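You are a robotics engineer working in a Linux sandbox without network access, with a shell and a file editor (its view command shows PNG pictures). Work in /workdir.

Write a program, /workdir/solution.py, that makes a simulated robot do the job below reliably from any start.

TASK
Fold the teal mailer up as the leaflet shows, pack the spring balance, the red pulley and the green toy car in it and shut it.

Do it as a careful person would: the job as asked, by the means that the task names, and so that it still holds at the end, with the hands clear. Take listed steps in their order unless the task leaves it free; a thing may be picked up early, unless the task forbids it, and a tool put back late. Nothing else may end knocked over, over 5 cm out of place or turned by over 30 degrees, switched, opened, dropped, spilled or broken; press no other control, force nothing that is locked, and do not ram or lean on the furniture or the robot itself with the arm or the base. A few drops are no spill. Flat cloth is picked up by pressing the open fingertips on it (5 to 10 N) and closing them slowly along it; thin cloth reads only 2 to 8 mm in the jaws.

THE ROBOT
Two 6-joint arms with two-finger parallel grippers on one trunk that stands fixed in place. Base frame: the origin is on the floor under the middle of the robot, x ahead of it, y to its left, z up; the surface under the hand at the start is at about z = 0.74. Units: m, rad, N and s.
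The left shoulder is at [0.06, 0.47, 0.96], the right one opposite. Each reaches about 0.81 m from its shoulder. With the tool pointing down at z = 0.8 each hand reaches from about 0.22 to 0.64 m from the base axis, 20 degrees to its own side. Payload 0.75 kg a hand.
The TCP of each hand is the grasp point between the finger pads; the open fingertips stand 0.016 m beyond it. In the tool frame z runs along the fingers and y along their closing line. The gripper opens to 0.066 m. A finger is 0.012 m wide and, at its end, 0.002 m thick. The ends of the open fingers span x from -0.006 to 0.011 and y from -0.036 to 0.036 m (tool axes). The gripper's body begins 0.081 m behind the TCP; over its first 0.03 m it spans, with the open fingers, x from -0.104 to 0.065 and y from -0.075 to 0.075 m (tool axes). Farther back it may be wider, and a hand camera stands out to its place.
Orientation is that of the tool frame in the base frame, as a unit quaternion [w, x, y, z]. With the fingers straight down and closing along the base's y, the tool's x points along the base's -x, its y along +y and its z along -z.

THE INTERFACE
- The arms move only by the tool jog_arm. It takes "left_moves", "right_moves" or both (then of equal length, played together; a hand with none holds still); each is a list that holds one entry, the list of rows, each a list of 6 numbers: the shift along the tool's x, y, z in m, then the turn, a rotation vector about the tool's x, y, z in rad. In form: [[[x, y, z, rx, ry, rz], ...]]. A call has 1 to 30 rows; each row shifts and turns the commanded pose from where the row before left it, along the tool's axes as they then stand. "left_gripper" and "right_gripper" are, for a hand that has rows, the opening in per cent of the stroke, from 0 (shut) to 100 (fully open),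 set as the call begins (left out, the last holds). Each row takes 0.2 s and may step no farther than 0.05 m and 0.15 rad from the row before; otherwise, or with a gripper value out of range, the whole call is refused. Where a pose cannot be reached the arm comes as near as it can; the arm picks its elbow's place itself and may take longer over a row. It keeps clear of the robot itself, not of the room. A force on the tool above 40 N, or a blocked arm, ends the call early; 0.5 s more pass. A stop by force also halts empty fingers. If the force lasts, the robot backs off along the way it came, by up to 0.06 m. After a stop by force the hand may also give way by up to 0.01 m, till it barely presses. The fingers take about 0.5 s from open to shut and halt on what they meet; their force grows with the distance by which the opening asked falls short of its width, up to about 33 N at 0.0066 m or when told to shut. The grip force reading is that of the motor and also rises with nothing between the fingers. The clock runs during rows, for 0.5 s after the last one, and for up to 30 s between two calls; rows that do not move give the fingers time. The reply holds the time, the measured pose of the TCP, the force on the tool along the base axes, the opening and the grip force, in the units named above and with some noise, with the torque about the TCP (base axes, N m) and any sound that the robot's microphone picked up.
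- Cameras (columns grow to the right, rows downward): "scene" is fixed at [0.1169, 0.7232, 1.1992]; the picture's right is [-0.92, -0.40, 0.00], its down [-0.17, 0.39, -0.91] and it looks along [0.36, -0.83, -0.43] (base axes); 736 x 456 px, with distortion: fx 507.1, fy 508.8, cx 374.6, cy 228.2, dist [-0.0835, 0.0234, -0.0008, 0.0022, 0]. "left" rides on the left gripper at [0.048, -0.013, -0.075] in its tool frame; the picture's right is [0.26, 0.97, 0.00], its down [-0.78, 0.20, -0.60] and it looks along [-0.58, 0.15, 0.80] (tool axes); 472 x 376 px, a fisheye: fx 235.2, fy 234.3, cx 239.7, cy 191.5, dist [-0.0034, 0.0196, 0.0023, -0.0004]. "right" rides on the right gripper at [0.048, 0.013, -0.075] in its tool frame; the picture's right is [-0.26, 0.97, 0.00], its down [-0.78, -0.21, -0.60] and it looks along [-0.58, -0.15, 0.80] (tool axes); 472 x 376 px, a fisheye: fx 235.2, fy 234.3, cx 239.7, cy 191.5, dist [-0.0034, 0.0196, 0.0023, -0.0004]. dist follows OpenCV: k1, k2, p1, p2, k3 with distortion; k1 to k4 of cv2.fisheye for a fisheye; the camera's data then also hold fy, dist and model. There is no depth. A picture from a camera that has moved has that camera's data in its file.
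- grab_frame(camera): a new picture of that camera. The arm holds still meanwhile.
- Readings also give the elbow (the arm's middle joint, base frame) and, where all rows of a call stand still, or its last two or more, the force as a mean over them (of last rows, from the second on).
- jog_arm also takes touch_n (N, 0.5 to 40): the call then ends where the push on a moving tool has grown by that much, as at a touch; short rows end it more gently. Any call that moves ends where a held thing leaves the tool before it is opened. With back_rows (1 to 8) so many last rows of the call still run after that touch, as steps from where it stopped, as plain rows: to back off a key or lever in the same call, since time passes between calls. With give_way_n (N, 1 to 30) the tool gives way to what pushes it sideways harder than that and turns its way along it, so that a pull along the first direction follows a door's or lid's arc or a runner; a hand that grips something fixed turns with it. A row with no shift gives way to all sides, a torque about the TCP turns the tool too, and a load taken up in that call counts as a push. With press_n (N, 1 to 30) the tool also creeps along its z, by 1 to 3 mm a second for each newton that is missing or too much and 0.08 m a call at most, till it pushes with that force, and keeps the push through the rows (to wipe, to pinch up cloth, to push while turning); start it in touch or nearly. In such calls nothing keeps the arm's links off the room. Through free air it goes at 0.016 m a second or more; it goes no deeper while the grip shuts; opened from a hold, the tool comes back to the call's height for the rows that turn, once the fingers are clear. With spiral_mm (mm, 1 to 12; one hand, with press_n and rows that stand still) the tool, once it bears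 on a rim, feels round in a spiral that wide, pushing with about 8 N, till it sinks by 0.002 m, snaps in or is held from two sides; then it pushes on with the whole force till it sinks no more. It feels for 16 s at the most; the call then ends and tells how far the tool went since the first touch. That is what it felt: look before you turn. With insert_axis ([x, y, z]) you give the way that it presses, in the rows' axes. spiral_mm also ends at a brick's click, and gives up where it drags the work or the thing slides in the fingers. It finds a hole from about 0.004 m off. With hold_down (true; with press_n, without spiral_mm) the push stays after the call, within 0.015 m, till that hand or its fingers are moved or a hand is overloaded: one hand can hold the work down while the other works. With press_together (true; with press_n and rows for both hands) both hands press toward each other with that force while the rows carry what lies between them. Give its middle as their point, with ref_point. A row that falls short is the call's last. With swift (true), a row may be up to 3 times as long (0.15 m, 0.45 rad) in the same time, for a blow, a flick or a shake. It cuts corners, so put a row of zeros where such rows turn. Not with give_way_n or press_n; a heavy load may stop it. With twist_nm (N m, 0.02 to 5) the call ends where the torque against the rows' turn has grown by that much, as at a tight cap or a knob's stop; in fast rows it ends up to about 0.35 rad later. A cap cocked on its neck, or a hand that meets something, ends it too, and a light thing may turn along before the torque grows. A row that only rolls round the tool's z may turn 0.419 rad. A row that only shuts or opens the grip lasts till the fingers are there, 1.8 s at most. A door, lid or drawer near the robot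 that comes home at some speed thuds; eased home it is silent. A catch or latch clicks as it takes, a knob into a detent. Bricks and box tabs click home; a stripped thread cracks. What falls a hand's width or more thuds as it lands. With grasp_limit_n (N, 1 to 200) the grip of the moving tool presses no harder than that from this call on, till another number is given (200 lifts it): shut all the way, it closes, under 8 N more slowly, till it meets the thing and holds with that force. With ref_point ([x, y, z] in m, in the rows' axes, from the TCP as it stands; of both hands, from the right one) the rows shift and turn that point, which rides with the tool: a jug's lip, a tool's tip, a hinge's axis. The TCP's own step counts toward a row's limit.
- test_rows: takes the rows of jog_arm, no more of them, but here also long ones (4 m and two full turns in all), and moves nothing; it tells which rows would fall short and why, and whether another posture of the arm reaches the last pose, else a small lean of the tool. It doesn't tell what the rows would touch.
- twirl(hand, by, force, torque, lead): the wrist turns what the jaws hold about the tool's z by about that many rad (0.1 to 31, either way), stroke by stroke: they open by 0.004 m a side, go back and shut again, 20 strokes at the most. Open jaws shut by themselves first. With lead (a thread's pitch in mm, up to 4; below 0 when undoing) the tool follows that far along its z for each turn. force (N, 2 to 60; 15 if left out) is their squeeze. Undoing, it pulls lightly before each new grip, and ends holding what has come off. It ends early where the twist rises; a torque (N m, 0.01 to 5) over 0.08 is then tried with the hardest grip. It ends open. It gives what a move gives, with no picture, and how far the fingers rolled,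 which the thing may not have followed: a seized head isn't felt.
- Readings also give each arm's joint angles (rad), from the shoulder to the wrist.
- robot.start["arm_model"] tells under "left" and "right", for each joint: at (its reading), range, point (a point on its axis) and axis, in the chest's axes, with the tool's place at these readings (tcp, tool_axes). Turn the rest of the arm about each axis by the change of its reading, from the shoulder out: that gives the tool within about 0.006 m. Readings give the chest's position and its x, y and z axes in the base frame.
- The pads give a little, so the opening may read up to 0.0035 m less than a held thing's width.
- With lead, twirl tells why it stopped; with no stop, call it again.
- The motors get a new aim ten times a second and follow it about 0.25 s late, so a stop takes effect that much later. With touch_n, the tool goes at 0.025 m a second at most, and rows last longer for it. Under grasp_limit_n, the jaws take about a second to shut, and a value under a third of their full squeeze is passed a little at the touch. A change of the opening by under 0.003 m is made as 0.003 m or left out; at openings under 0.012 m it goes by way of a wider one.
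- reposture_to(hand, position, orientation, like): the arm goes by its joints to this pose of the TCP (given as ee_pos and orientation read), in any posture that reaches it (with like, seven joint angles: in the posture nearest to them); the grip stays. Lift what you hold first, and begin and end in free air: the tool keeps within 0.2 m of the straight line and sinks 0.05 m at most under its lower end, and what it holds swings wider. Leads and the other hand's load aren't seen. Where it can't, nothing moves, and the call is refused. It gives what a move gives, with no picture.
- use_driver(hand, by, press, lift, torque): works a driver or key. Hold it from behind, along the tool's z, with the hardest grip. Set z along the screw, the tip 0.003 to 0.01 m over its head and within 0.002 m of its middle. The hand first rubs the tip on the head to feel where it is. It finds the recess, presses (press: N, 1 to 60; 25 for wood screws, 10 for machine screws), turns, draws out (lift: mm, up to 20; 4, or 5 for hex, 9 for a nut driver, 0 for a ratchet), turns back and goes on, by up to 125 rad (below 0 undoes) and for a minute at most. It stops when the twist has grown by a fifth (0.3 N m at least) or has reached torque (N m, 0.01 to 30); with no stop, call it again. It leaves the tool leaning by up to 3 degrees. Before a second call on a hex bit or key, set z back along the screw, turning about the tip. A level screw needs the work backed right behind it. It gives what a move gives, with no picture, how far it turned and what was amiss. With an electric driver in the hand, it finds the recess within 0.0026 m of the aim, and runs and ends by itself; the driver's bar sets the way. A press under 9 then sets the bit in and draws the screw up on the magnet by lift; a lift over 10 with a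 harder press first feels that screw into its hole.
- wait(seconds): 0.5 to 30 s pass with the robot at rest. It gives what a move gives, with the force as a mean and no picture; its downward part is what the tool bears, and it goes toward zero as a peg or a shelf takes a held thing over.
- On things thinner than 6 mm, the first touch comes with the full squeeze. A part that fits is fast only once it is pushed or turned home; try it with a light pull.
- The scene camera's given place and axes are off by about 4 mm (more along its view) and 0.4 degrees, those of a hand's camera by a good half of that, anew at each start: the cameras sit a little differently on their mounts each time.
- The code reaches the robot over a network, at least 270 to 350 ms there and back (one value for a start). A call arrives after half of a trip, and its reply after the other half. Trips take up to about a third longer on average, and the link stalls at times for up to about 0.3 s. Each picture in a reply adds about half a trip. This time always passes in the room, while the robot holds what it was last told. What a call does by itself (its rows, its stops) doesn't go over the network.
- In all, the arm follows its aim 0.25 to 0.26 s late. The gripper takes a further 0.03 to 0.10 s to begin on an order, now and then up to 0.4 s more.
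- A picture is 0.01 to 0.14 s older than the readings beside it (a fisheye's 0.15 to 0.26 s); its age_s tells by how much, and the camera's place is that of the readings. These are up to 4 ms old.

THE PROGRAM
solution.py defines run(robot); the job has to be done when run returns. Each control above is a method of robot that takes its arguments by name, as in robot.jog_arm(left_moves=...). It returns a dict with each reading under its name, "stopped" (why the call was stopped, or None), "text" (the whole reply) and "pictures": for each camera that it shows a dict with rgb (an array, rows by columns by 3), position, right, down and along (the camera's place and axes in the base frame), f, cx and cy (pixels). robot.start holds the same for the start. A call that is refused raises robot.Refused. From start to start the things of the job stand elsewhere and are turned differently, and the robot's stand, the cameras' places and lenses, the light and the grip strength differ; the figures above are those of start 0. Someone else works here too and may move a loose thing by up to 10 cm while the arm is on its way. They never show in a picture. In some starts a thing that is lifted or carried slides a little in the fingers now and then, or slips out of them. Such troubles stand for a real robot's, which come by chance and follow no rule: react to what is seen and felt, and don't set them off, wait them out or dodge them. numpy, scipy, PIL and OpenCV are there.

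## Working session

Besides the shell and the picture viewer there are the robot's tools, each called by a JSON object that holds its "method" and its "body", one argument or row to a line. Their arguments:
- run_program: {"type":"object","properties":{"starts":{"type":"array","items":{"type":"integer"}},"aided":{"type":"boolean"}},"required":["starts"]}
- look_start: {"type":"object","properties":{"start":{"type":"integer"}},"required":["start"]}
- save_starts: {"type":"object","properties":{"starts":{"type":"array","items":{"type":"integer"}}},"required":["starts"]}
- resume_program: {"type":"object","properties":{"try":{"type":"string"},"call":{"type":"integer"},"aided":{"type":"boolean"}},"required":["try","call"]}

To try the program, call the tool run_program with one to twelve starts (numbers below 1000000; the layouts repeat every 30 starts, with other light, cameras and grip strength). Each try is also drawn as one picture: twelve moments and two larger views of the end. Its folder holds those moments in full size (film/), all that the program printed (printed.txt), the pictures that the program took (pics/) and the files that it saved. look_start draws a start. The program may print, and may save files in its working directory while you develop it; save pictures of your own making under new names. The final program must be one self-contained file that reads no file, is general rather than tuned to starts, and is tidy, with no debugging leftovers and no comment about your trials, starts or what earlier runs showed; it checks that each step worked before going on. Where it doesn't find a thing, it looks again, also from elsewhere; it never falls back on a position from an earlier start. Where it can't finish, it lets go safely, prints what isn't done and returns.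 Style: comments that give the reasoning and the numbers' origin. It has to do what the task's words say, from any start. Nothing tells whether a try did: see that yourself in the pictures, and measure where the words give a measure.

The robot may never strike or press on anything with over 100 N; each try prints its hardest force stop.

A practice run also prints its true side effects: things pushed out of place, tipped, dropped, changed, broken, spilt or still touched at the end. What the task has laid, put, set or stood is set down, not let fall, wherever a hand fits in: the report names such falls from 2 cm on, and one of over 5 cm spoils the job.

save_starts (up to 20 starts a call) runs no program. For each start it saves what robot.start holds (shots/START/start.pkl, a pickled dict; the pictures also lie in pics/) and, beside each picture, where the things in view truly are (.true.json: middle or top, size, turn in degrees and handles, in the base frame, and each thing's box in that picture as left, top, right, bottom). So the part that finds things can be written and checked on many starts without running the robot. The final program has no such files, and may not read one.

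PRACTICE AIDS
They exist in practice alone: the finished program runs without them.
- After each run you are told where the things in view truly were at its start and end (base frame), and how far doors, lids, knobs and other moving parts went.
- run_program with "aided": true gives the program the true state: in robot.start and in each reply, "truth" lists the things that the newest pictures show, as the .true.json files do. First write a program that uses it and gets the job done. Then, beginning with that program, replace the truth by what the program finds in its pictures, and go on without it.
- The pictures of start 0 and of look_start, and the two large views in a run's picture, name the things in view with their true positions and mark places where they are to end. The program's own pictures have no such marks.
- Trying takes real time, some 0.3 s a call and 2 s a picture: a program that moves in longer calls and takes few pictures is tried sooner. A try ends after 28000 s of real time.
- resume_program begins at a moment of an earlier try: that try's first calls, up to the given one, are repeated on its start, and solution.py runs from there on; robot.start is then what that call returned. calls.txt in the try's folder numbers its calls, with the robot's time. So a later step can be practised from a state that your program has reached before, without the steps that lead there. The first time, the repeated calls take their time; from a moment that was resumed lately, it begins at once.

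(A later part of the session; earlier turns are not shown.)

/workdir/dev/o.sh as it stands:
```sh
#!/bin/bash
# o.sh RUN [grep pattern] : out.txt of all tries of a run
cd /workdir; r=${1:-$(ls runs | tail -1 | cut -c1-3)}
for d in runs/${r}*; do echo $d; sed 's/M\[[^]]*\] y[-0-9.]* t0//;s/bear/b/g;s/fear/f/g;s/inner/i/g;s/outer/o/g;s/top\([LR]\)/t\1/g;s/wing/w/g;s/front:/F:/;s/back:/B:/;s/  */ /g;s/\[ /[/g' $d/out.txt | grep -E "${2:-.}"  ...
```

```bash
cd /workdir; ls runs | tail -8; W=190 dev/o.sh 059_start7 | head -230
```

```text
058_start21
058_start7
059_start14
059_start18
059_start26
059_start5
059_start7
059_start9
runs/059_start7
1 anchor l at[73. 215.1 208.6] e[0. 0. 0.] F[4 -1 0] g66.0 
2 anchor r at[-70.8 -258. 212.2] e[0. 0. 0.] F[0 0 2] g66.0 
18 pic right board 
18 board [417. -322.2] 223 164
18 work [345. 70.] misfit [0.5 0.6 0.8 0.4 0.4 0.4 0.6 0.5 0.6]
41 off 117 16.3
50 touch left 0.1 2 15
53 touch right 0.4 2 8
54 press l at[0.3 179.6 3.6] e[0.3 -0.4 0.5] F[4 -3 -1] g0.0 r at[-1.2 -180.5 3.9] e[-1.2 -0.5 0.4] F[6 6 2] g0.0 
55 drag l at[23.5 60.9 4. ] e[0.4 1.4 0.8] F[0 5 8] g0.0 r at[-78.4 -286. 3.9] e[-0.3 -0. 0.5] F[4 2 2] g0.0 
65 off 11 3.7
74 touch left 0.9 3 9
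77 touch right 0.8 2 9
78 press l at[-0.3 180.6 3.9] e[-0.3 0.6 0. ] F[4 -3 0] g0.0 r at[-1.3 -180.4 4. ] e[-1.3 -0.4 0.2] F[3 3 1] g0.0 
79 drag l at[6.1 171.3 3.8] e[-0.1 1.8 -0.1] F[-4 5 9] g0.0 r at[-16.6 -190.2 4. ] e[0.3 -0.4 0.2] F[5 3 0] g0.0 
89 off 3 1.0
89 misfit [0.7 0.5 1.1 0.4 0.5 0.5 1. 0.5 0.7 0.4 0.6 0.9 0.6 0.6 0.5 0.6 0.9 0.8 1.1 0.4 0.8 0.5 0.4 0.9 0.4] dq [17.8 -1.9 0.7 -27.6 -20.1 4.7 -37.7 -1.2 -16.3 70.7 64.9 -14.3]
89 D [0. 0. -15.5 1.1 -0.7 0. ]
89 == state prepare
98 touch right 0.9 2 10
99 hold r at[0.1 -159.3 4.2] e[0.1 0.7 0.2] F[4 4 6] g0.0 
101 OBS held 927/930 moved -0 -0 0.2
109 touch left 1.5 2 9
110 touch l at[77.4 141.3 1.7] e[-0.6 0.3 0.5] F[-5 4 10] g66.0 
111 side l at[76.8 132.3 1.8] e[-1.2 0.3 0.6] F[-3 14 7] g66.0 
112 up l at[77.5 131. 7.8] e[-0.5 -1.3 -0.3] F[6 8 -4] g66.0 bL:7
113 arc l at[77.7 118.7 34.6] e[-0.3 -4.2 3.7] F[2 6 0] g66.0 bL:41
115 off l at[80.9 147.6 27.3] e[2.9 0.1 -0.2] F[6 -3 -3] g66.0 bL:16
118 OBS lift bL 939/943 moved -1 -4 -0.2 bL:16/-99
123 scoop l at[87.4 106.2 20.1] e[0.4 0.4 -0.2] F[-3 2 2] g45.0 bL:16
125 deep l at[90.9 94.6 7.5] e[0.9 2.2 -0.7] F[-3 3 3] g10.1 bL:30
126 pinch l at[91.2 92.5 9.1] e[1.2 0. 0.9] F[1 1 3] g1.9 bL:42
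127 raise40 l at[82.8 94.5 30.6] e[4.4 0.8 2.2] F[6 -1 -3] g5.4 M[.342, .07, .748] y3.0 t4 B:17 bL:29 fR:3 oR:3
128 raise90 l at[54.7 95.5 39.6] e[0.7 0.5 2.1] F[4 2 -2] g2.0 M[.345, .07, .743] y2.0 t1 B:88
129 raise143 l at[30.8 94.6 29.5] e[2.6 0.8 2.5] F[-1 3 9] g2.1 M[.345, .07, .744] y2.0 t2 bL:-29 iR:3 oR:-7
131 dwelt l at[29.4 94.4 28.4] e[1.3 0.6 1.3] F[1 2 7] g1.9 M[.345, .07, .744] y2.0 t1 bL:-29 bR:-8 iR:2 oR:-5
134 out l at[55.2 155.5 36.3] e[1.2 0.5 -1.2] F[4 0 -4] g52.6 bL:-4
137 OBS back 828/835 moved -1 1 0.2 B:82/82 bL:-5/-99
144 touch left 1.3 1 15
145 touch l at[-79. 142.4 1.2] e[-1. 1.4 0.3] F[-3 3 10] g65.4 
146 side l at[-81.7 131.2 1.3] e[-3.7 -0.8 0.3] F[-4 9 2] g66.0 
147 up l at[-79.1 128.9 8.4] e[-1.1 -2.3 0.5] F[0 5 -4] g66.0 fL:8
148 arc l at[-78.9 120.1 31. ] e[-0.9 -1.7 0.2] F[-1 3 -3] g66.0 fL:36
150 off l at[-78.2 146.3 26.5] e[-0.2 -0. -0.8] F[4 -3 -3] g65.6 fL:13
153 OBS lift fL 819/827 moved 0 -3 0.9 fL:18/-99
158 ! stopped in row 3 (left hand): the force on the tool passed its limit at 64 N (the readings are from after the stop); the commanded pose is now the measured one
158 setback front stopped in row 3 (left hand): the force on the tool passed its limit at 64 N (the readings are from after the stop); the commanded pose is now the measured one
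160 retreat l at[-91.8 172.7 60.2] e[-1.9 -0.9 -0.9] F[3 -2 -4] g44.6 B:81 fL:13
170 OBS front 1233/1244 moved 0 0 -0.0 F:-1/-99 fL:19/-99
179 touch right 1.3 1 3
180 hold r at[-1.4 -161.4 4. ] e[-1.4 -1.4 -0.4] F[4 4 3] g0.0 B:80
182 OBS held 797/800 moved -1 -2 -0.1
189 touch left 1.3 2 14
190 touch l at[-80.8 142.6 1.2] e[-2.8 1.6 0.3] F[-7 11 19] g66.0 fL:13
191 ! stopped in row 4 (left hand): the force on the tool passed its limit at 40 N (the readings are from after the stop); the commanded pose is now the measured one
191 setback lift fL stopped in row 4 (left hand): the force on the tool passed its limit at 40 N (the readings are from after the stop); the commanded pose is now the measured one
193 retreat l at[-80.1 152.8 58.8] e[0.8 6.3 2.3] F[2 -3 -3] g65.6 bL:-4 fL:14
203 OBS lift fL 1236/1249 moved -2 -2 0.2 fL:19/-99
211 touch right 1.0 1 7
212 hold r at[-2. -162.6 4. ] e[-2. -2.6 0.1] F[4 4 4] g0.0 B:80
214 OBS held 814/820 moved -2 -3 -0.2
219 ! stopped in row 5 (left hand): the force on the tool passed its limit at 53 N (the readings are from after the stop); the commanded pose is now the measured one
219 setback front stopped in row 5 (left hand): the force on the tool passed its limit at 53 N (the readings are from after the stop); the commanded pose is now the measured one
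221 retreat l at[-84.4 164.7 62.1] e[0.7 -0.2 0.7] F[3 -1 -4] g44.6 bL:-4 fL:14
231 OBS front 1221/1234 moved -1 -1 -0.2 F:-1/-99 fL:19/-99
239 touch right 1.0 2 7
240 hold r at[-0.8 -160.6 4.1] e[-0.8 -0.6 0.1] F[5 4 5] g0.0 B:80
242 OBS held 776/781 moved -1 -1 0.1
250 touch left 1.1 2 10
251 touch l at[-77.5 139.8 1.2] e[0.5 -1.2 0.5] F[1 0 13] g65.0 bL:-4 fL:14
252 side l at[-78.7 126.7 1.4] e[-0.7 -5.3 0.6] F[-1 6 4] g66.0 bL:-4 fL:14
253 up l at[-76.2 118. 11.8] e[1.8 -10. 4.1] F[-1 2 -3] g66.0 bL:-4 fL:33
254 arc l at[-77.6 111.7 33. ] e[0.4 -6.9 2.5] F[1 2 -4] g65.9 M[.334, .056, .749] y3.0 t4 bL:-4 fL:40 oR:2
256 off l at[-77.7 139.5 29.2] e[0.3 -3.7 2. ] F[3 -3 -3] g65.6 bL:-4 fL:18
259 OBS lift fL 758/769 moved -3 -2 0.5 fL:23/-99
264 scoop l at[-85.5 104.9 21.3] e[1.5 -0.9 1. ] F[-2 2 2] g44.6 bL:-4 fL:18
266 deep l at[-88.5 91.4 9.1] e[1.5 -1. 0.9] F[-1 2 3] g9.4 M[.333, .056, .743] y3.0 t1 bL:-4 fL:30
267 pinch l at[-88.2 90.3 8.8] e[1.8 -2.1 0.6] F[1 -1 1] g1.9 bL:-4 fL:41
268 raise40 l at[-82.9 90.1 30.2] e[-4.4 -3.6 1.8] F[-6 1 4] g5.0 M[.334, .055, .749] y3.0 t4 bL:-4 fL:29 F:19 oR:2
269 raise90 l at[-48.7 93.5 40.4] e[5.3 -1.5 2.9] F[-3 -1 3] g1.9 M[.338, .055, .745] y1.0 t3 bL:-4 F:88 oR:2
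270 raise143 l at[-27.3 93.9 26.6] e[0.9 0.2 -0.5] F[-4 3 5] g2.3 M[.339, .056, .745] y1.0 t2 bL:-4 fL:-30 F:137 iR:4 oL:2 oR:-9 tR:3
272 dwelt l at[-26. 93.5 27.2] e[2.2 -0.2 0.1] F[1 1 -6] g2.2 M[.339, .055, .745] y1.0 t2 bL:-4 fL:-31 fR:-6 F:139 iR:3 oR:-7 tR:2
275 out l at[-52.7 152.6 39.9] e[1.3 -2.4 2.4] F[2 0 -4] g52.9 bL:-4 fL:-7
285 OBS front 1197/1226 moved 6 1 -2.2 F:83/-99 fL:-8/-7
285 == state walls
296 touch right -1.3 2 4
297 hold r at[-19.8 -17.1 1.6] e[-2.8 -2.1 -0.1] F[3 4 6] g0.0 B:79 bL:-4 fL:-7 F:83
299 OBS held 684/709 moved -4 -4 0.2
304 ear90 l at[-22.1 90.2 23.4] e[-1.7 -1.8 -2.8] F[-1 3 3] g0.0 B:78 bL:-4 fL:75 F:87
305 ear140 l at[-30.6 61.9 15.8] e[-3.6 -0. -1.6] F[-2 3 2] g0.0 B:78 bL:-4 fL:137 F:76
306 ear150 l at[-34.8 55.9 15.9] e[-3.4 -1.5 -1.1] F[-1 2 2] g0.0 B:78 bL:-4 fL:152 F:75
308 dwelt l at[-30. 56.3 19.3] e[1.4 -1. 2.4] F[2 -2 -4] g0.0 B:78 bL:-4 fL:142 F:75
310 earback l at[-25.5 159.9 78.8] e[-1.7 -1.2 -0. ] F[4 -1 -4] g0.0 B:78 bL:-4 fL:91 F:75
314 OBS fL 689/713 moved 5 -5 1.3 F:76/75 fL:93/91
319 ear90 l at[22.2 91. 27.1] e[1.8 -1. 0.9] F[3 0 0] g0.0 B:84 bL:84 fL:91 F:75
320 ear140 l at[24.3 60.9 15.1] e[-2.7 -1. -2.3] F[-1 2 2] g0.0 B:78 bL:135 fL:91 F:75
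321 ear150 l at[28.5 55.5 15.4] e[-2.9 -1.8 -1.6] F[-2 3 3] g0.0 B:77 bL:145 fL:91 F:75
323 dwelt l at[29.9 55.6 15.7] e[-1.5 -1.7 -1.3] F[2 -2 -5] g0.0 B:77 bL:146 fL:91 F:75
325 earback l at[25. 159.9 78.6] e[1.3 -1.2 -0.2] F[2 -2 -4] g0.0 B:77 bL:88 fL:91 F:75
337 OBS bL 1233/1262 moved 1 3 -0.3 B:76/-99 bL:90/88
346 touch left 0.1 3 9
347 hold l at[-17.2 14.8 3.1] e[-0.2 -0.2 0.1] F[3 -4 6] g0.0 B:77 bL:88 fL:91 F:75
349 OBS held 668/701 moved 0 2 -0.2
354 ear90 r at[20.2 -94.4 23.4] e[-0.2 -2.4 -2.7] F[2 0 0] g0.0 B:86 bL:88 bR:78 fL:91 F:75
355 ear140 r at[26.3 -62.3 17.6] e[-0.7 -0.3 0.2] F[-2 -4 3] g0.0 B:78 bL:88 bR:130 fL:91 F:75
356 ear150 r at[29.9 -56.7 16.5] e[-1.5 0.6 -0.5] F[-3 -4 4] g0.0 B:77 bL:88 bR:140 fL:91 F:75
358 dwelt r at[30.6 -57.1 14.5] e[-0.8 0.2 -2.5] F[3 3 -5] g0.0 B:77 bL:88 bR:140 fL:91 F:75
360 earback r at[21.5 -162.3 77.6] e[-2.2 -1.3 -1.2] F[3 2 -3] g0.0 B:77 bL:88 bR:85 fL:91 F:75
364 OBS bR 679/706 moved -1 3 -0.1 B:77/77 bR:87/85
369 ear90 r at[-23.1 -91.8 22. ] e[-2.7 0.2 -4.1] F[-3 -4 3] g0.0 B:77 bL:88 bR:85 fL:91 fR:76 F:91
370 ear140 r at[-26.3 -62.3 14.5] e[0.8 -0.3 -2.9] F[-2 -4 3] g0.0 B:77 bL:88 bR:85 fL:91 fR:139 F:77
371 ear150 r at[-31. -57.5 14.7] e[0.4 -0.2 -2.2] F[-2 -3 2] g0.0 B:77 bL:88 bR:85 fL:91 fR:151 F:76
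373 dwelt r at[-29.6 -58.6 14.6] e[1.9 -1.3 -2.3] F[3 4 -4] g0.0 B:77 bL:88 bR:85 fL:91 fR:148 F:76
375 earback r at[-24.4 -162.1 77.1] e[-0.7 -1. -1.8] F[4 2 -4] g0.0 B:77 bL:88 bR:85 fL:91 fR:92 F:76
379 OBS fR 734/768 moved 2 3 -0.5 F:77/76 fR:94/92
384 front up r at[-60.7 -60.9 47.8] e[-1.7 1.1 -0.2] F[-4 -6 2] g0.0 B:77 bL:88 bR:85 fL:91 fR:92 F:91
385 let r at[-90.4 -62.2 47.7] e[-0.4 -0.2 -0.3] F[2 5 -3] g0.0 B:77 bL:88 bR:85 fL:91 fR:92 F:83
392 back up r at[54. -115.9 113.9] e[2. -0.9 1.9] F[6 4 -2] g0.0 B:91 bL:88 bR:85 fL:91 fR:92 F:83 lid:2 wR:9
393 let r at[91.2 -114.4 113.1] e[-0.8 0.6 1.1] F[-4 -3 1] g0.0 B:82 bL:88 bR:85 fL:91 fR:92 F:83
398 OBS upright 738/776 moved -1 -0 -0.5 F:84/83 B:83/82
398 == state ears
406 touch right 1.4 2 9
407 touch r at[-20.5 -217.8 1.4] e[-0.5 1.2 0.4] F[-1 1 7] g65.6 B:82 bL:88 bR:85 fL:91 fR:92 F:83
408 side r at[-18.5 -213.4 1.3] e[1.5 -3.4 0.3] F[-6 -20 17] g66.1 B:82 bL:88 bR:85 fL:91 fR:92 F:83
409 up r at[-18.2 -212. 6.9] e[1.8 0. -1.1] F[4 -5 -3] g66.0 B:82 bL:88 bR:85 fL:91 fR:92 F:83 oR:2
410 arc r at[-18.2 -198.7 40.7] e[1.8 0.3 1.1] F[-2 -8 0] g66.0 B:82 bL:88 bR:85 fL:91 fR:92 F:83 iR:24 tR:15
412 dwelt r at[-18.2 -198. 41. ] e[1.8 1.1 1.4] F[0 -8 5] g66.0 B:82 bL:88 bR:85 fL:91 fR:92 F:83 iR:28 tR:12
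414 off r at[-19.1 -225.6 32.8] e[0.9 0. -0.6] F[3 4 -2] g66.0 B:82 bL:88 bR:85 fL:91 fR:92 F:83 iR:11
417 OBS lift iR 748/786 moved 2 3 0.3 iR:14/-99
422 down r at[-9.1 -192.7 19.2] e[-0.1 0.6 -0.6] F[1 1 -4] g56.0 B:82 bL:88 bR:85 fL:91 fR:92 F:83 iR:11
423 under r at[-7.8 -154.4 26.4] e[1.2 -3.8 -0.6] F[-2 -3 3] g56.2 B:82 bL:88 bR:85 fL:91 fR:92 F:83 iR:17 oR:7 tR:5
424 raise r at[-9.5 -140.8 55.3] e[-0.5 -1.8 -2.3] F[0 -1 -4] g56.2 B:82 bL:88 bR:85 fL:91 fR:92 F:83 iR:19 oR:20 tR:7
425 raise r at[-8.7 -118.4 82.6] e[0.3 -1.9 -1.7] F[-1 -1 -3] g56.2 B:82 bL:88 bR:85 fL:91 fR:92 F:83 iR:17 oR:46 tR:6
426 raise r at[-8.2 -93.4 95.6] e[0.8 -2.4 -0.9] F[-4 -5 1] g56.2 B:82 bL:88 bR:85 fL:91 fR:92 F:83 iR:16 oR:68 tR:5
427 raise r at[-7.1 -64.2 98.6] e[1.9 -1.6 -0.7] F[-2 -3 2] g56.1 B:81 bL:88 bR:89 fL:91 fR:92 F:83 iR:16 oR:89 tR:5
428 top r at[-6.4 -58.1 97.4] e[2.6 -3. 0.2] F[-3 -7 3] g56.2 B:81 bL:88 bR:98 fL:91 fR:100 F:83 iR:19 oR:92 tR:10
429 top r at[-6.4 -51.1 92.9] e[2.6 -2.6 1.1] F[-5 -8 4] g56.2 B:81 bL:88 bR:106 fL:91 fR:111 F:83 iR:24 oR:93 tR:26
430 top r at[-6.6 -46.6 86.8] e[2.4 -2.8 2.2] F[-3 -8 6] g56.1 B:81 bL:88 bR:106 fL:91 fR:111 F:83 iR:24 oR:92 tR:46
431 top r at[-5.6 -42.8 79.1] e[3.4 -1.2 2.7] F[-3 -6 6] g55.9 B:81 bL:88 bR:106 fL:91 fR:111 F:83 iR:23 oR:92 tR:70
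432 top r at[-4.9 -40.8 75.6] e[4.1 0.8 5.7] F[-3 -7 8] g55.8 B:81 bL:88 bR:105 fL:91 fR:110 F:83 iR:24 oR:92 tR:77
434 dwelt r at[-5. -39.8 75.5] e[4. 1.9 5.5] F[-1 -1 7] g55.6 B:81 bL:88 bR:104 fL:91 fR:110 F:83 iR:24 oR:92 tR:77
435 back r at[-6. -111.7 78.7] e[3. -0.1 1.7] F[3 3 -2] g56.0 B:81 bL:88 bR:85 fL:91 fR:92 F:82 iR:12 oR:51 tR:44
436 off r at[-5.9 -137.6 77.8] e[3.1 -1. 0.9] F[4 3 -4] g56.0 B:81 bL:88 bR:85 fL:91 fR:92 F:82 iR:12 oR:45 tR:41
439 OBS raise oR 717/785 moved 0 -1 0.1 oR:44/44 tR:38/-99 iR:30/-99
439 == state raisedR
442 ell r at[-7.5 -137.9 81.4] e[1.5 -0.2 0.7] F[-3 -4 1] g56.0 B:81 bL:88 bR:85 fL:91 fR:92 F:82 iR:11 oR:56 tR:43
443 ell r at[-6.8 -99.6 79.3] e[2.2 -0.8 0.4] F[-2 -4 1] g56.0 B:81 bL:88 bR:86 fL:91 fR:92 F:82 iR:13 oR:77 tR:51
444 ell r at[-5.8 -75.7 64.9] e[3.2 0.2 0.8] F[-2 -5 1] g55.9 B:81 bL:88 bR:91 fL:91 fR:92 F:82 iR:17 oR:90 tR:62
445 ell r at[-5. -73.1 49.3] e[4. -0.2 1.9] F[-1 -5 4] g55.9 B:81 bL:88 bR:92 fL:91 fR:92 F:82 iR:29 oR:90 tR:73
446 roll r at[-6. -73.1 35.9] e[3. -0.5 -1.6] F[-2 -3 3] g52.1 B:82 bL:88 bR:92 fL:91 fR:92 F:82 iR:42 oR:89 tR:81
447 roll r at[-7.3 -72.4 28.9] e[1.7 0.3 -1.2] F[-2 -5 4] g42.2 B:82 bL:88 bR:89 fL:91 fR:89 F:82 iR:53 oR:88 tR:84
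448 roll r at[-7. -75.7 24.2] e[2. 0.4 -0.6] F[-2 -6 5] g31.6 B:83 bL:88 bR:90 fL:91 fR:90 F:83 iR:66 oR:89 tR:84
449 level r at[-6.5 -80.1 23. ] e[2.5 -1.1 -1.1] F[-1 -4 1] g22.1 B:83 bL:88 bR:90 fL:91 fR:90 F:83 iR:78 oR:89 tR:85
450 home r at[-6.2 -85.9 24.9] e[2.8 -1.4 0.7] F[2 6 -6] g8.4 B:83 bL:88 bR:90 fL:91 fR:90 F:83 iR:111 oR:90 tR:69
453 light r at[-9.3 -84.6 38.6] e[-0.3 -0.1 0.6] F[0 5 -1] g11.4 B:83 bL:88 bR:90 fL:91 fR:90 F:83 iR:104 oR:90 tR:70
454 drag r at[-14.8 -89.9 14.3] e[-5.8 -5.4 -13.7] F[1 2 10] g8.6 B:83 bL:88 bR:89 fL:91 fR:89 F:83 iR:101 oR:90 tR:79
457 away r at[-6.5 -84. 104.8] e[2.5 0.5 1.8] F[-1 1 -3] g35.6 B:83 bL:88 bR:89 fL:91 fR:89 F:83 iR:101 oR:90 tR:78
462 near r at[-6.7 -83.3 63.8] e[1.3 -0.8 0.8] F[1 -1 3] g0.0 B:83 bL:88 bR:89 fL:91 fR:89 F:83 iR:101 oR:90 tR:78
463 ! heard: click, click
463 press10 r at[-6.6 -83.1 63.2] e[1.4 -0.6 0.2] F[3 2 14] g0.0 B:84 bL:88 bR:89 fL:91 fR:89 F:85 iR:99 oR:90 tR:80
464 press16 r at[-6.6 -83. 62.9] e[1.4 -0.5 -0.1] F[3 3 18] g0.0 B:87 bL:88 bR:89 fL:91 fR:89 F:88 iR:97 oR:90 tR:82
465 press22 r at[-6.7 -82.6 62.1] e[1.3 -0.1 -0.9] F[4 4 21] g0.0 B:88 bL:88 bR:89 fL:91 fR:89 F:88 iR:89 oR:89 tR:90
467 up r at[-7.5 -82.3 112.6] e[0.5 0.2 -0.4] F[1 0 -2] g0.0 B:88 bL:88 fL:91 fR:89 F:88 iR:89 oR:90 tR:90
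480 OBS roll oR 1167/1189 moved -5 -6 2.9 F:89/-99 B:88/-99 fR:90/89 bR:90/89 oR:90/90 tR:72/90 iR:94/89
480 clicks 2
480 == state sideR
491 touch right -1.5 2 9
492 hold r at[-17.4 -17.3 1.4] e[-0.4 -2.3 -0. ] F[3 4 7] g0.0 B:88 bL:88 bR:89 fL:91 fR:89 F:88 iR:89 oR:90 tR:90
495 OBS held 654/702 moved -1 -3 0.3
501 touch left 1.4 2 8
502 touch l at[-19.6 219.2 1.2] e[0.4 0.2 0.3] F[-2 2 11] g65.8 B:88 bL:88 bR:89 fL:91 F:88 iR:89 oR:90 tR:90
503 side l at[-19.3 212.2 1.3] e[0.7 2.2 0.3] F[-3 14 9] g66.0 B:88 bL:88 bR:89 fL:91 F:88 iR:89 oR:90 tR:90
504 up l at[-19.6 210.6 5.4] e[0.4 -1.4 -2.6] F[3 6 -5] g66.0 B:88 bL:88 bR:89 fL:91 F:88 iR:89 oL:2 oR:90 tR:90
505 arc l at[-20. 199.9 37.3] e[0. 0.8 -2.2] F[0 7 0] g66.0 B:88 bL:88 bR:89 fL:91 F:88 iL:19 iR:89 oR:90 tL:17 tR:90
507 dwelt l at[-19.8 197.7 39. ] e[0.2 -1.3 -0.5] F[0 5 -1] g66.0 B:88 bL:88 bR:89 fL:91 F:88 iL:22 iR:89 oR:90 tL:17 tR:90
509 off l at[-18.7 226.7 31.1] e[1.3 1.1 -2.3] F[3 -3 -3] g66.0 B:88 bL:88 bR:89 fL:91 F:88 iL:8 iR:89 oR:90 tL:5 tR:90
512 OBS lift iL 612/671 moved 0 -3 0.4 iL:17/-99
517 down l at[-8.1 192.1 19.7] e[0.9 -1.1 -0.1] F[1 -1 -3] g56.0 B:88 bL:88 bR:89 fL:91 F:88 iL:8 iR:89 oR:90 tL:5 tR:90
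518 under l at[-4.1 157.7 25.3] e[4.9 7.2 -1.7] F[0 6 4] g56.4 B:88 bL:88 bR:90 fL:91 F:88 iL:14 iR:89 oR:90 tL:10 tR:90
519 raise l at[-10.6 140. 55.6] e[-1.6 1.1 -1.9] F[0 1 -5] g56.2 B:88 bL:88 bR:90 fL:91 F:88 iL:15 iR:89 oL:17 oR:90 tL:11 tR:90
520 raise l at[-8.1 118.5 82.8] e[0.9 2.1 -1.5] F[0 1 -4] g56.2 B:88 bL:88 bR:89 fL:91 F:88 iL:14 iR:89 oL:40 oR:90 tL:11 tR:90
521 raise l at[-6.3 93.3 96.5] e[2.7 2.3 0.1] F[0 1 -4] g56.2 B:88 bL:88 bR:89 fL:91 F:88 iL:13 iR:89 oL:60 oR:90 tL:10 tR:90
522 raise l at[-5.9 64.3 99.7] e[3.1 1.8 0.4] F[-2 3 2] g56.1 B:88 bL:89 bR:89 fL:91 F:88 iL:12 iR:89 oL:82 oR:90 tL:9 tR:90
523 top l at[-6.8 55.3 97.4] e[2.2 0.3 0.2] F[-2 4 1] g56.1 B:88 bL:89 bR:89 fL:91 F:88 iL:11 iR:89 oL:89 oR:90 tL:9 tR:90
524 top l at[-4.6 50.6 93.6] e[4.4 2.1 1.7] F[-4 8 4] g56.2 B:88 bL:90 bR:89 fL:91 F:88 iL:16 iR:89 oL:90 oR:90 tL:20 tR:90
525 top l at[-4.3 44. 88.1] e[4.7 0.2 3.4] F[-3 6 7] g56.1 B:88 bL:90 bR:89 fL:91 F:88 iL:17 iR:89 oL:90 oR:90 tL:47 tR:90
526 top l at[-4.4 40.5 79.8] e[4.6 -1.1 3.4] F[-2 5 6] g55.9 B:88 bL:90 bR:89 fL:91 F:88 iL:16 iR:89 oL:90 oR:90 tL:81 tR:90
527 top l at[-4.2 38.3 74.4] e[4.8 -3.3 4.5] F[-2 3 5] g55.7 B:88 bL:90 bR:89 fL:91 F:88 iL:15 iR:89 oL:90 oR:90 tL:98 tR:90
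529 dwelt l at[-4.4 38.4 73.3] e[4.6 -3.2 3.4] F[4 -5 4] g55.2 B:88 bL:90 bR:89 fL:90 F:88 iL:16 iR:89 oL:90 oR:90 tL:99 tR:90
530 back l at[-10.9 110.6 76.9] e[-1.9 -1. -0.1] F[3 -3 -3] g56.0 B:88 bL:88 bR:89 fL:89 F:88 iL:9 iR:89 oL:46 oR:90 tL:57 tR:90
531 off l at[-9.1 136.2 77.3] e[-0.1 -0.5 0.4] F[4 -3 -3] g56.0 B:88 bL:88 bR:89 fL:89 F:88 iL:8 iR:89 oL:39 oR:90 tL:49 tR:90
534 OBS raise oL 624/689 moved 3 -8 0.9 oL:39/40 tL:47/48 iL:13/-99
534 == state raisedL
537 ell l at[-7.1 137.3 80.9] e[1.9 -0.5 0.2] F[-2 3 1] g56.0 B:88 bL:88 bR:89 fL:89 F:88 iL:8 iR:89 oL:51 oR:90 tL:54 tR:90
538 ell l at[-5. 99.7 79.1] e[4. 0.9 0.2] F[-3 4 1] g56.0 B:88 bL:88 bR:89 fL:89 F:88 iL:9 iR:89 oL:70 oR:90 tL:65 tR:90
539 ell l at[-5. 76.5 65.2] e[4. 0.5 1.2] F[-1 4 2] g56.0 B:88 bL:89 bR:89 fL:89 F:88 iL:11 iR:89 oL:84 oR:90 tL:75 tR:90
540 ell l at[-4.9 72.4 48.6] e[4.1 -0.5 1.2] F[-2 5 2] g56.0 B:88 bL:89 bR:89 fL:89 F:88 iL:13 iR:89 oL:88 oR:90 tL:91 tR:90
541 roll l at[-5. 73.3 38.3] e[4. 0.7 0.8] F[-2 3 4] g52.1 B:88 bL:89 bR:89 fL:89 F:88 iL:30 iR:89 oL:87 oR:90 tL:92 tR:90
542 roll l at[-5.4 71.5 30.6] e[3.6 -1.2 0.5] F[-2 2 4] g42.2 B:88 bL:89 bR:89 fL:89 F:88 iL:36 iR:89 oL:88 oR:90 tL:99 tR:90
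543 roll l at[-5.1 75.2 25.9] e[3.9 -0.9 1.1] F[-1 2 3] g31.3 B:88 bL:89 bR:89 fL:89 F:88 iL:52 iR:89 oL:89 oR:90 tL:98 tR:90
544 ! stopped in row 3 (left hand): the held thing left the tool; the commanded pose is now the measured one
544 level l at[-4.9 79. 25.5] e[0. 0. 0.] F[0 2 1] g21.6 B:88 bL:89 bR:90 fL:89 F:88 iL:64 iR:89 oL:89 oR:90 tL:97 tR:90
544 holder r at[-16.2 -8. 2.2] e[0. 0. 0.] F[0 0 2] g0.0 B:88 bL:89 bR:90 fL:89 F:88 iL:64 iR:89 oL:89 oR:90 tL:97 tR:90
545 repress r at[-15.2 -6.8 1. ] e[4.3 -7. -0.5] F[-4 -11 23] g0.0 B:88 bL:90 bR:90 fL:90 F:88 iL:75 iR:89 oL:90 oR:90 tL:88 tR:90
546 level again l at[-2.5 80.8 27.7] e[6.5 1.8 1.8] F[0 3 -6] g21.1 B:88 bL:90 bR:90 fL:90 F:88 iL:76 iR:89 oL:90 oR:90 tL:87 tR:90
547 home l at[-1.8 83.9 28. ] e[7.2 -0.6 2.1] F[0 0 0] g13.8 B:88 bL:90 bR:90 fL:91 F:88 iL:99 iR:89 oL:90 oR:90 tL:72 tR:90
548 lift l at[-0.8 86.2 28.6] e[8.2 1.7 2.7] F[-1 5 -10] g8.3 B:88 bL:90 bR:90 fL:90 F:88 iL:111 iR:89 oL:90 oR:90 tL:69 tR:90
551 light l at[-5.2 84. 40.5] e[3.8 -0.5 2.5] F[-1 0 2] g13.9 B:88 bL:90 bR:90 fL:90 F:88 iL:92 iR:89 oL:90 oR:90 tL:76 tR:90
552 drag l at[-4.7 84.3 29.4] e[4.3 -0.2 1.4] F[1 0 20] g15.6 B:88 bL:89 bR:90 fL:90 F:88 iL:92 iR:89 oL:89 oR:90 tL:77 tR:90
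555 away l at[-3.2 80.8 107.7] e[5.8 -3.7 4.7] F[1 -1 -4] g36.4 B:88 bL:88 bR:90 fL:88 F:88 iL:59 iR:89 oL:52 oR:90 tL:58 tR:90
560 near l at[-6.3 82. 64.3] e[1.7 -0.5 1.3] F[1 -1 2] g0.0 B:88 bL:88 bR:89 fL:88 F:88 iL:60 iR:89 oL:52 oR:90 tL:59 tR:90
561 press10 l at[-6.2 82.4 63.6] e[1.8 -0.1 0.6] F[1 -2 11] g0.0 B:88 bL:85 bR:90 fL:86 F:88 iL:64 iR:89 oL:52 oR:90 tL:56 tR:90
562 press16 l at[-6.1 82.6 63.5] e[1.9 0.1 0.5] F[2 0 17] g0.0 B:88 bL:85 bR:90 fL:86 F:88 iL:68 iR:89 oL:52 oR:90 tL:52 tR:90
563 press22 l at[-6.1 82.7 63.3] e[1.9 0.2 0.3] F[3 -2 19] g0.0 B:88 bL:85 bR:90 fL:85 F:88 iL:70 iR:89 oL:52 oR:90 tL:50 tR:90
565 up l at[-5.8 80.4 115.6] e[2.2 -2.1 2.6] F[-1 -1 -3] g0.0 B:88 bL:85 bR:90 fL:86 F:88 iL:59 iR:89 oL:52 oR:90 tL:53 tR:90
577 OBS roll oL 1097/1115 moved -7 3 -5.2 F:89/-99 B:88/-99 fL:91/-99 bL:91/85 oL:53/52 tL:73/53 iL:37/59
588 touch right -1.2 2 2
589 hold r at[-19.8 -17.8 1.4] e[-2.8 -2.8 -0.5] F[2 3 8] g0.0 B:88 bL:85 bR:90 fL:86 fR:90 F:88 iL:59 iR:89 oL:52 oR:90 tR:90
591 OBS held 531/566 moved -2 -5 0.4 fL:91/86 bL:91/85 iL:37/59
594 ell l at[-7.4 134.9 83. ] e[1.6 -2.8 2.3] F[-2 2 1] g55.8 B:88 bL:85 bR:90 fL:86 F:88 iL:59 iR:89 oL:52 oR:90 tL:53 tR:90
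595 ell l at[-7.1 95.8 81.2] e[1.9 -3. 2.3] F[-2 3 0] g55.8 B:88 bL:85 bR:90 fL:86 F:88 iL:59 iR:89 oL:52 oR:90 tL:53 tR:90
596 ell l at[-4.2 77.2 69.4] e[4.8 1.2 5.4] F[-6 10 12] g56.4 B:88 bL:91 bR:90 fL:91 F:88 iL:42 iR:89 oL:53 oR:90 tL:75 tR:90
597 ! stopped in row 3 (left hand): the force on the tool passed its limit at 40 N (the readings are from after the stop); the commanded pose is now the measured one
597 setback roll oL stopped in row 3 (left hand): the force on the tool passed its limit at 40 N (the readings are from after the stop); the commanded pose is now the measured one
599 retreat l at[-12.5 85.1 118.3] e[-0.2 1.1 -1.4] F[2 -4 -3] g55.8 B:88 bL:88 bR:90 fL:91 F:88 iL:14 iR:89 oL:52 oR:90 tL:64 tR:90
610 OBS roll oL 1069/1145 moved -2 -8 -4.5 F:89/-99 B:88/-99 fL:90/-99 bL:90/88 oL:53/52 tL:72/64 iL:39/14
621 touch right -1.9 2 3
622 hold r at[-18.7 -18.7 1.2] e[-1.7 -3.7 0.1] F[2 5 7] g0.0 B:88 bL:88 fL:91 fR:90 F:88 iL:14 iR:89 oL:51 oR:90 tR:90
625 OBS held 511/548 moved -1 -4 0.3 iL:38/14
```

```bash
cd /workdir; S='s/B:8[0-9] //;s/[bf][LR]:\(8[4-9]\|9[0-3]\) //g;s/F:8[0-9] *//'; W=150 dev/o.sh 059_start18 'setback|OBS roll|OBS raise|ell r|roll r|level|home|light|drag r|lift r|away r|heard|hold ' | sed "$S" | tail -42; echo; W=150 dev/o.sh 059_start9 'OBS lift i|OBS roll|OBS raise|top r|off r|ell r|roll r|level|home|light|drag r|lift r|away r|heard' | sed "$S" | tail -28
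```

```text
487 OBS raise oR 641/703 moved 0 0 -0.2 oR:48/48 tR:33/42 iR:25/-99
510 hold l at[-17.5 15.5 3.3] e[-0.5 0.5 -0.3] F[4 -3 4] g0.0 B:77 fR:79 F:78 oR:48
516 ell r at[-7.5 -137.8 80.5] e[1.5 -0.1 -0.2] F[-2 -5 1] g55.9 B:77 fR:80 F:78 oR:60 tR:45
517 ell r at[-6.6 -99.9 79.9] e[2.4 -1.1 0.9] F[-3 -6 0] g55.9 B:77 F:78 oR:83 tR:51
518 ell r at[-4.3 -76.5 65.8] e[4.7 -0.6 1.7] F[-3 -7 2] g55.9 B:77 F:78 iR:12 oR:89 tR:67
519 ell r at[-4.1 -72.4 51.8] e[4.9 0.5 4.4] F[-2 -7 4] g55.9 B:77 bR:96 fR:95 F:78 iR:32 oR:89 tR:70
520 roll r at[-6.7 -73.3 36.4] e[2.3 -0.7 -1.1] F[-2 -6 3] g52.2 B:77 F:78 iR:61 oR:89 tR:66
521 roll r at[-7.7 -72.2 29.9] e[1.3 0.5 -0.3] F[-2 -5 2] g42.2 B:77 F:78 iR:74 oR:88 tR:65
522 roll r at[-7.6 -74.3 25.8] e[0. 0. 0.] F[1 4 2] g32.2 B:78 F:78 iR:89 oR:88 tR:61
525 level r at[-6.4 -78.8 25. ] e[0. 0. 0.] F[0 4 4] g21.5 B:78 F:78 iR:105 oR:89 tR:58
527 level again r at[-6.3 -79.2 26.8] e[2.7 -0.2 1. ] F[0 -4 -4] g20.4 B:79 F:79 iR:107 oR:89 tR:57
528 home r at[-5.8 -84.4 26.8] e[3.2 0.1 1. ] F[4 9 -5] g8.1 F:79 iR:121 oR:90 tR:58
531 light r at[-8.9 -82.6 43.8] e[0.1 1.9 5.8] F[-3 -6 5] g11.5 iR:115 oR:91 tR:57
532 drag r at[-10.6 -85.3 20.7] e[-1.6 -0.8 -7.3] F[4 9 12] g8.9 iR:120 oR:90 tR:59
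535 away r at[-8.1 -83. 106.6] e[0.9 1.5 3.6] F[1 1 -1] g35.5 fR:80 iR:70 oR:54 tR:44
557 OBS roll oR 878/1179 moved -0 -2 0.0 /-99 B:83/-99 lid:6/0 tuck:8/-0 wL:-9/1 fR:93/80 bR:91/84 oR:53/53 tR:49/39 iR:60/70 wR:-7/1
568 hold l at[-18.1 14.2 3.4] e[-1.1 -0.8 0.1] F[3 -4 4] g0.0 fR:80 iR:70 oR:53
573 ell r at[-9.5 -136.9 80.3] e[-0.5 0.9 -0.3] F[-2 -5 1] g55.5 fR:80 iR:70 oR:53 tR:39
574 ell r at[-9.9 -98.8 78.5] e[-0.9 -0.1 -0.5] F[-2 -6 1] g55.5 fR:80 iR:70 oR:53 tR:39
575 ell r at[-8.6 -72. 74.2] e[0.4 3.9 10.2] F[-4 -10 11] g55.9 bR:107 fR:104 iR:56 oR:64 tR:58
576 ell r at[-8.6 -60.3 74.1] e[0.4 12.5 26.8] F[-6 -10 21] g55.1 bR:134 fR:131 iR:31 oR:74 tR:79
577 roll r at[-8.7 -58.8 72. ] e[0.3 13.8 34.5] F[-9 -16 28] g52.5 bR:136 fR:134 iR:20 oR:75 tR:88
578 roll r at[-8.4 -56.8 68.8] e[0.6 15.9 38.7] F[-7 -13 29] g42.2 B:91 bR:146 fR:137 F:90 iR:12 oR:82 tR:92
579 roll r at[-8.3 -57.2 66.1] e[0.7 18.9 41.3] F[-6 -11 28] g32.9 B:91 bR:147 fR:126 iR:6 oR:85 tR:95
580 level r at[-8.1 -75.3 74.9] e[0.9 3.7 8.9] F[-1 -2 -1] g21.8 iR:39 oR:67 tR:62
581 home r at[-8.3 -81.2 71.5] e[0.7 3.3 5.4] F[4 10 -2] g0.0 fR:81 iR:51 oR:52 tR:60
584 light r at[-7.1 -72.1 64.2] e[1.9 12.4 26.2] F[-2 -2 21] g0.0 B:90 bR:138 fR:132 iR:30 oR:76 tR:80
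585 setback roll oR stopped in row 4 (right hand): the force on the tool passed its limit at 49 N (the readings are from after the stop); the commande
599 OBS roll oR 837/1171 moved -0 2 0.2 /-99 B:84/-99 lid:6/-1 tuck:16/-0 wL:-11/1 fR:90/81 bR:89/89 oR:54/53 tR:36/53 iR:70/42 wR:-10/1
610 hold l at[-17.4 16.3 3.5] e[-0.4 1.3 0.3] F[3 -4 3] g0.0 fR:81 iR:42 oR:53
615 ell r at[-9.4 -138.4 80.5] e[-0.4 -0.6 -0.2] F[-2 -5 0] g55.5 fR:81 iR:42 oR:53 tR:53
616 ell r at[-8.6 -99.3 78.7] e[0.4 -0.5 -0.2] F[-3 -6 1] g55.5 fR:81 iR:42 oR:54 tR:54
617 ell r at[-8.4 -72.5 73. ] e[0.6 3.4 9. ] F[-5 -9 9] g55.9 bR:106 fR:98 iR:34 oR:65 tR:76
618 ell r at[-8.3 -62.2 72.8] e[0.7 10.7 25.4] F[-5 -11 20] g55.5 bR:127 fR:122 iR:11 oR:74 tR:94
619 roll r at[-8.6 -58.3 71.6] e[0.4 14.3 34.1] F[-7 -15 27] g51.8 bR:139 fR:136 iR:8 oR:79 tR:95
620 roll r at[-8.3 -57. 68.4] e[0.7 15.7 38.2] F[-7 -16 31] g42.2 bR:146 fR:143 iR:3 oR:84 tR:97
621 roll r at[-8.4 -58.2 66.2] e[0.6 17.9 41.5] F[-8 -15 31] g32.9 bR:149 fR:146 oR:86 tR:97
622 level r at[-8.1 -75.5 75.1] e[0.9 3.5 8.9] F[-1 -4 -1] g21.8 iR:33 oR:68 tR:66
623 home r at[-7.2 -82.8 71.1] e[1.8 1.7 4.8] F[3 9 -2] g0.0 iR:46 oR:51 tR:65
626 light r at[-6.9 -71.8 64.1] e[2.1 12.7 26.1] F[-1 2 23] g0.0 B:91 bR:141 fR:124 iR:25 oR:81 tR:83
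627 setback roll oR stopped in row 4 (right hand): the force on the tool passed its limit at 46 N (the readings are from after the stop); the commande
641 OBS roll oR 877/1165 moved -1 1 0.2 /-99 B:84/-99 lid:5/-1 tuck:18/-0 wL:-11/1 fR:85/85 bR:83/89 oR:54/53 tR:31/57 iR:65/36 wR:-10/1

runs/059_start9
311 off r at[-19.5 -224.5 30.8] e[0.5 0.6 -1.4] F[3 4 -2] g66.0 iR:11
314 OBS lift iR 694/728 moved 0 1 0.2 iR:31/-99
325 top r at[-8.3 -56.4 98.6] e[0.7 -1.3 1.4] F[-2 -7 2] g56.1 iR:19 oR:90 tR:9
326 top r at[-7.8 -49.1 94.7] e[1.2 -0.7 2.9] F[-4 -8 5] g56.1 bR:105 fR:107 iR:25 oR:92 tR:20
327 top r at[-7.8 -43.6 88.8] e[1.2 0.2 4.2] F[-4 -8 5] g55.8 bR:105 fR:107 iR:26 oR:92 tR:40
328 top r at[-7.8 -40.4 82. ] e[1.2 1.2 5.5] F[-3 -5 5] g55.8 bR:104 fR:106 iR:26 oR:92 tR:61
329 top r at[-7.5 -39.3 75.2] e[1.5 2.3 5.3] F[-3 -6 5] g55.8 bR:102 fR:104 iR:24 oR:92 tR:78
333 off r at[-8.4 -135. 76.2] e[0.6 1.6 -0.7] F[3 5 -1] g55.8 iR:14 oR:44 tR:41
336 OBS raise oR 695/739 moved -0 -0 -0.0 oR:44/43 tR:38/-99 iR:22/-99
364 ell r at[-9.2 -137.4 80.9] e[-0.2 0.3 0.2] F[-2 -3 1] g55.8 B:78 iR:14 oR:52 tR:43
365 ell r at[-8.2 -98.8 80.4] e[0.8 0. 1.4] F[-2 -4 0] g55.8 B:78 iR:16 oR:74 tR:51
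366 ell r at[-8.5 -76.4 65.8] e[0.5 -0.4 1.7] F[-1 -4 2] g55.8 B:78 iR:20 oR:86 tR:63
367 ell r at[-8.3 -72.5 49.7] e[0.7 0.3 2.3] F[-2 -6 2] g55.8 B:79 iR:31 oR:88 tR:74
368 roll r at[-9.3 -72.4 38.1] e[-0.3 0.2 0.6] F[0 -4 4] g52.1 B:79 bR:94 iR:53 oR:89 tR:71
369 roll r at[-10.8 -71.3 29.5] e[-1.8 1.4 -0.6] F[-2 -4 4] g42.2 B:79 iR:69 oR:88 tR:70
370 roll r at[-12.1 -73.9 25.3] e[-3.1 2.2 0.5] F[-2 -3 3] g33.2 B:79 iR:83 oR:88 tR:70
371 level r at[-12.2 -77.1 24.7] e[0. 0. 0.] F[-1 1 2] g20.8 iR:98 oR:89 tR:66
373 level again r at[-5.7 -75.9 29.7] e[3.3 3.1 4.4] F[-1 -3 -2] g21.1 iR:97 oR:89 tR:65
374 home r at[-4.8 -80.5 30.1] e[4.2 4. 4.8] F[4 9 -6] g8.4 iR:116 oR:90 tR:64
377 light r at[-8.8 -80.6 47.2] e[0.2 3.9 9.2] F[-3 -4 3] g9.6 iR:114 oR:90 tR:63
378 drag r at[-8.1 -80.3 44.4] e[0.9 4.2 16.4] F[-5 -11 30] g8.7 iR:116 oR:90 tR:64
381 away r at[-7.6 -77.4 114.2] e[1.4 7.1 11.2] F[1 1 -3] g35.7 iR:67 oR:53 tR:44
403 OBS roll oR 1136/1209 moved 6 4 2.8 /-99 B:83/-99 fR:96/82 bR:92/82 oR:100/50 tR:104/44 iR:115/67
```

```bash
cd /workdir; W=150 dev/o.sh 059_start26 . | grep -A22 'state walls' | head -40; W=150 dev/o.sh 059_start14 . | grep -B4 -A3 'setback' | head -40
```

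```text
232 == state walls
243 touch right -0.8 2 8
244 hold r at[-16.4 -18.9 2.4] e[0.6 -3.9 0.2] F[2 5 8] g0.0 B:79 bL:-6 fL:-6 F:82
246 OBS held 742/763 moved -1 -3 0.3
251 ear90 l at[-23.1 90.5 23.9] e[-2.7 -1.5 -2.2] F[-4 3 3] g0.0 B:79 bL:-6 fL:82 F:90
252 ear140 l at[-28.7 61.6 15.7] e[-1.6 -0.3 -1.8] F[-2 2 2] g0.0 B:79 bL:-6 fL:138 F:77
253 ear150 l at[-33.2 57.3 15.8] e[-1.8 -0. -1.2] F[-2 3 2] g0.0 B:79 bL:-6 fL:150 F:76
255 dwelt l at[-28.8 57.6 18.1] e[2.7 0.3 1.2] F[4 -1 -3] g0.0 B:79 bL:-6 fL:142 F:76
257 earback l at[-22.8 161. 80.1] e[0.9 -0. 1.2] F[3 -2 -3] g0.0 B:79 bL:-6 fL:90 F:76
261 OBS fL 779/805 moved 1 -3 0.6 F:76/76 fL:91/90
266 ear90 l at[12.6 90.3 24.9] e[-7.8 -1.7 -1.3] F[3 0 -3] g0.0 B:83 bL:86 fL:90 F:76
267 ear140 l at[16.3 60.4 10.8] e[-10.7 -1.5 -6.6] F[-2 3 2] g0.0 B:80 bL:133 fL:90 F:76
268 ear150 l at[21.7 55.3 10.3] e[-9.7 -2. -6.6] F[-3 1 3] g0.0 B:79 bL:143 fL:90 F:76
270 dwelt l at[26.4 56.9 15.3] e[-5. -0.5 -1.7] F[0 -1 -1] g0.0 B:59 bL:140 fL:90 F:76
272 earback l at[20.4 162.5 76.4] e[-3.4 1.4 -2.4] F[3 0 -4] g0.0 B:62 bL:85 fL:90 F:76
284 OBS bL 1097/1349 moved -1 3 1.1 B:62/-99 lid:9/0 tuck:9/-0 bL:86/85
292 touch left 0.2 2 7
293 hold l at[-19.1 14.4 2.9] e[-2.1 -0.6 -0.4] F[0 -5 18] g0.0 B:63 bL:85 fL:90 F:76
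295 OBS held 654/683 moved 2 1 -0.1
300 ear90 r at[76.5 -123.2 43.6] e[56.2 -31.2 17.4] F[8 -17 19] g0.0 B:60 bL:85 bR:6 fL:90 F:76
301 ! stopped in row 4 (right hand): the arm was blocked (hand on something outside); the commanded pose is now the measured one
301 setback bR stopped in row 4 (right hand): the arm was blocked (hand on something outside); the commanded pose is now the measured one
303 retreat r at[73.9 -157.1 76. ] e[2.5 1.4 7.9] F[3 2 -3] g0.0 B:62 bL:85 fL:90 F:76
160 touch right 4.8 2 2
161 hold r at[-18.2 -42.3 2.1] e[-1.2 -4.9 -5.7] F[3 7 5] g0.0 B:81 fL:-7 F:83
163 OBS held 776/805 moved -1 -3 0.3
165 ! stopped in row 3 (left hand): the force on the tool passed its limit at 44 N (the readings are from after the stop); the commanded pose is now t
165 setback fL stopped in row 3 (left hand): the force on the tool passed its limit at 44 N (the readings are from after the stop); the commanded pose
167 retreat l at[-69.1 156.9 84.3] e[1.6 0.3 1.3] F[0 0 -2] g0.0 B:81 fL:-7 F:80
179 OBS fL 1302/1334 moved 1 -2 -0.2 F:80/-99 fL:-7/-7
186 touch right 7.6 2 2
```

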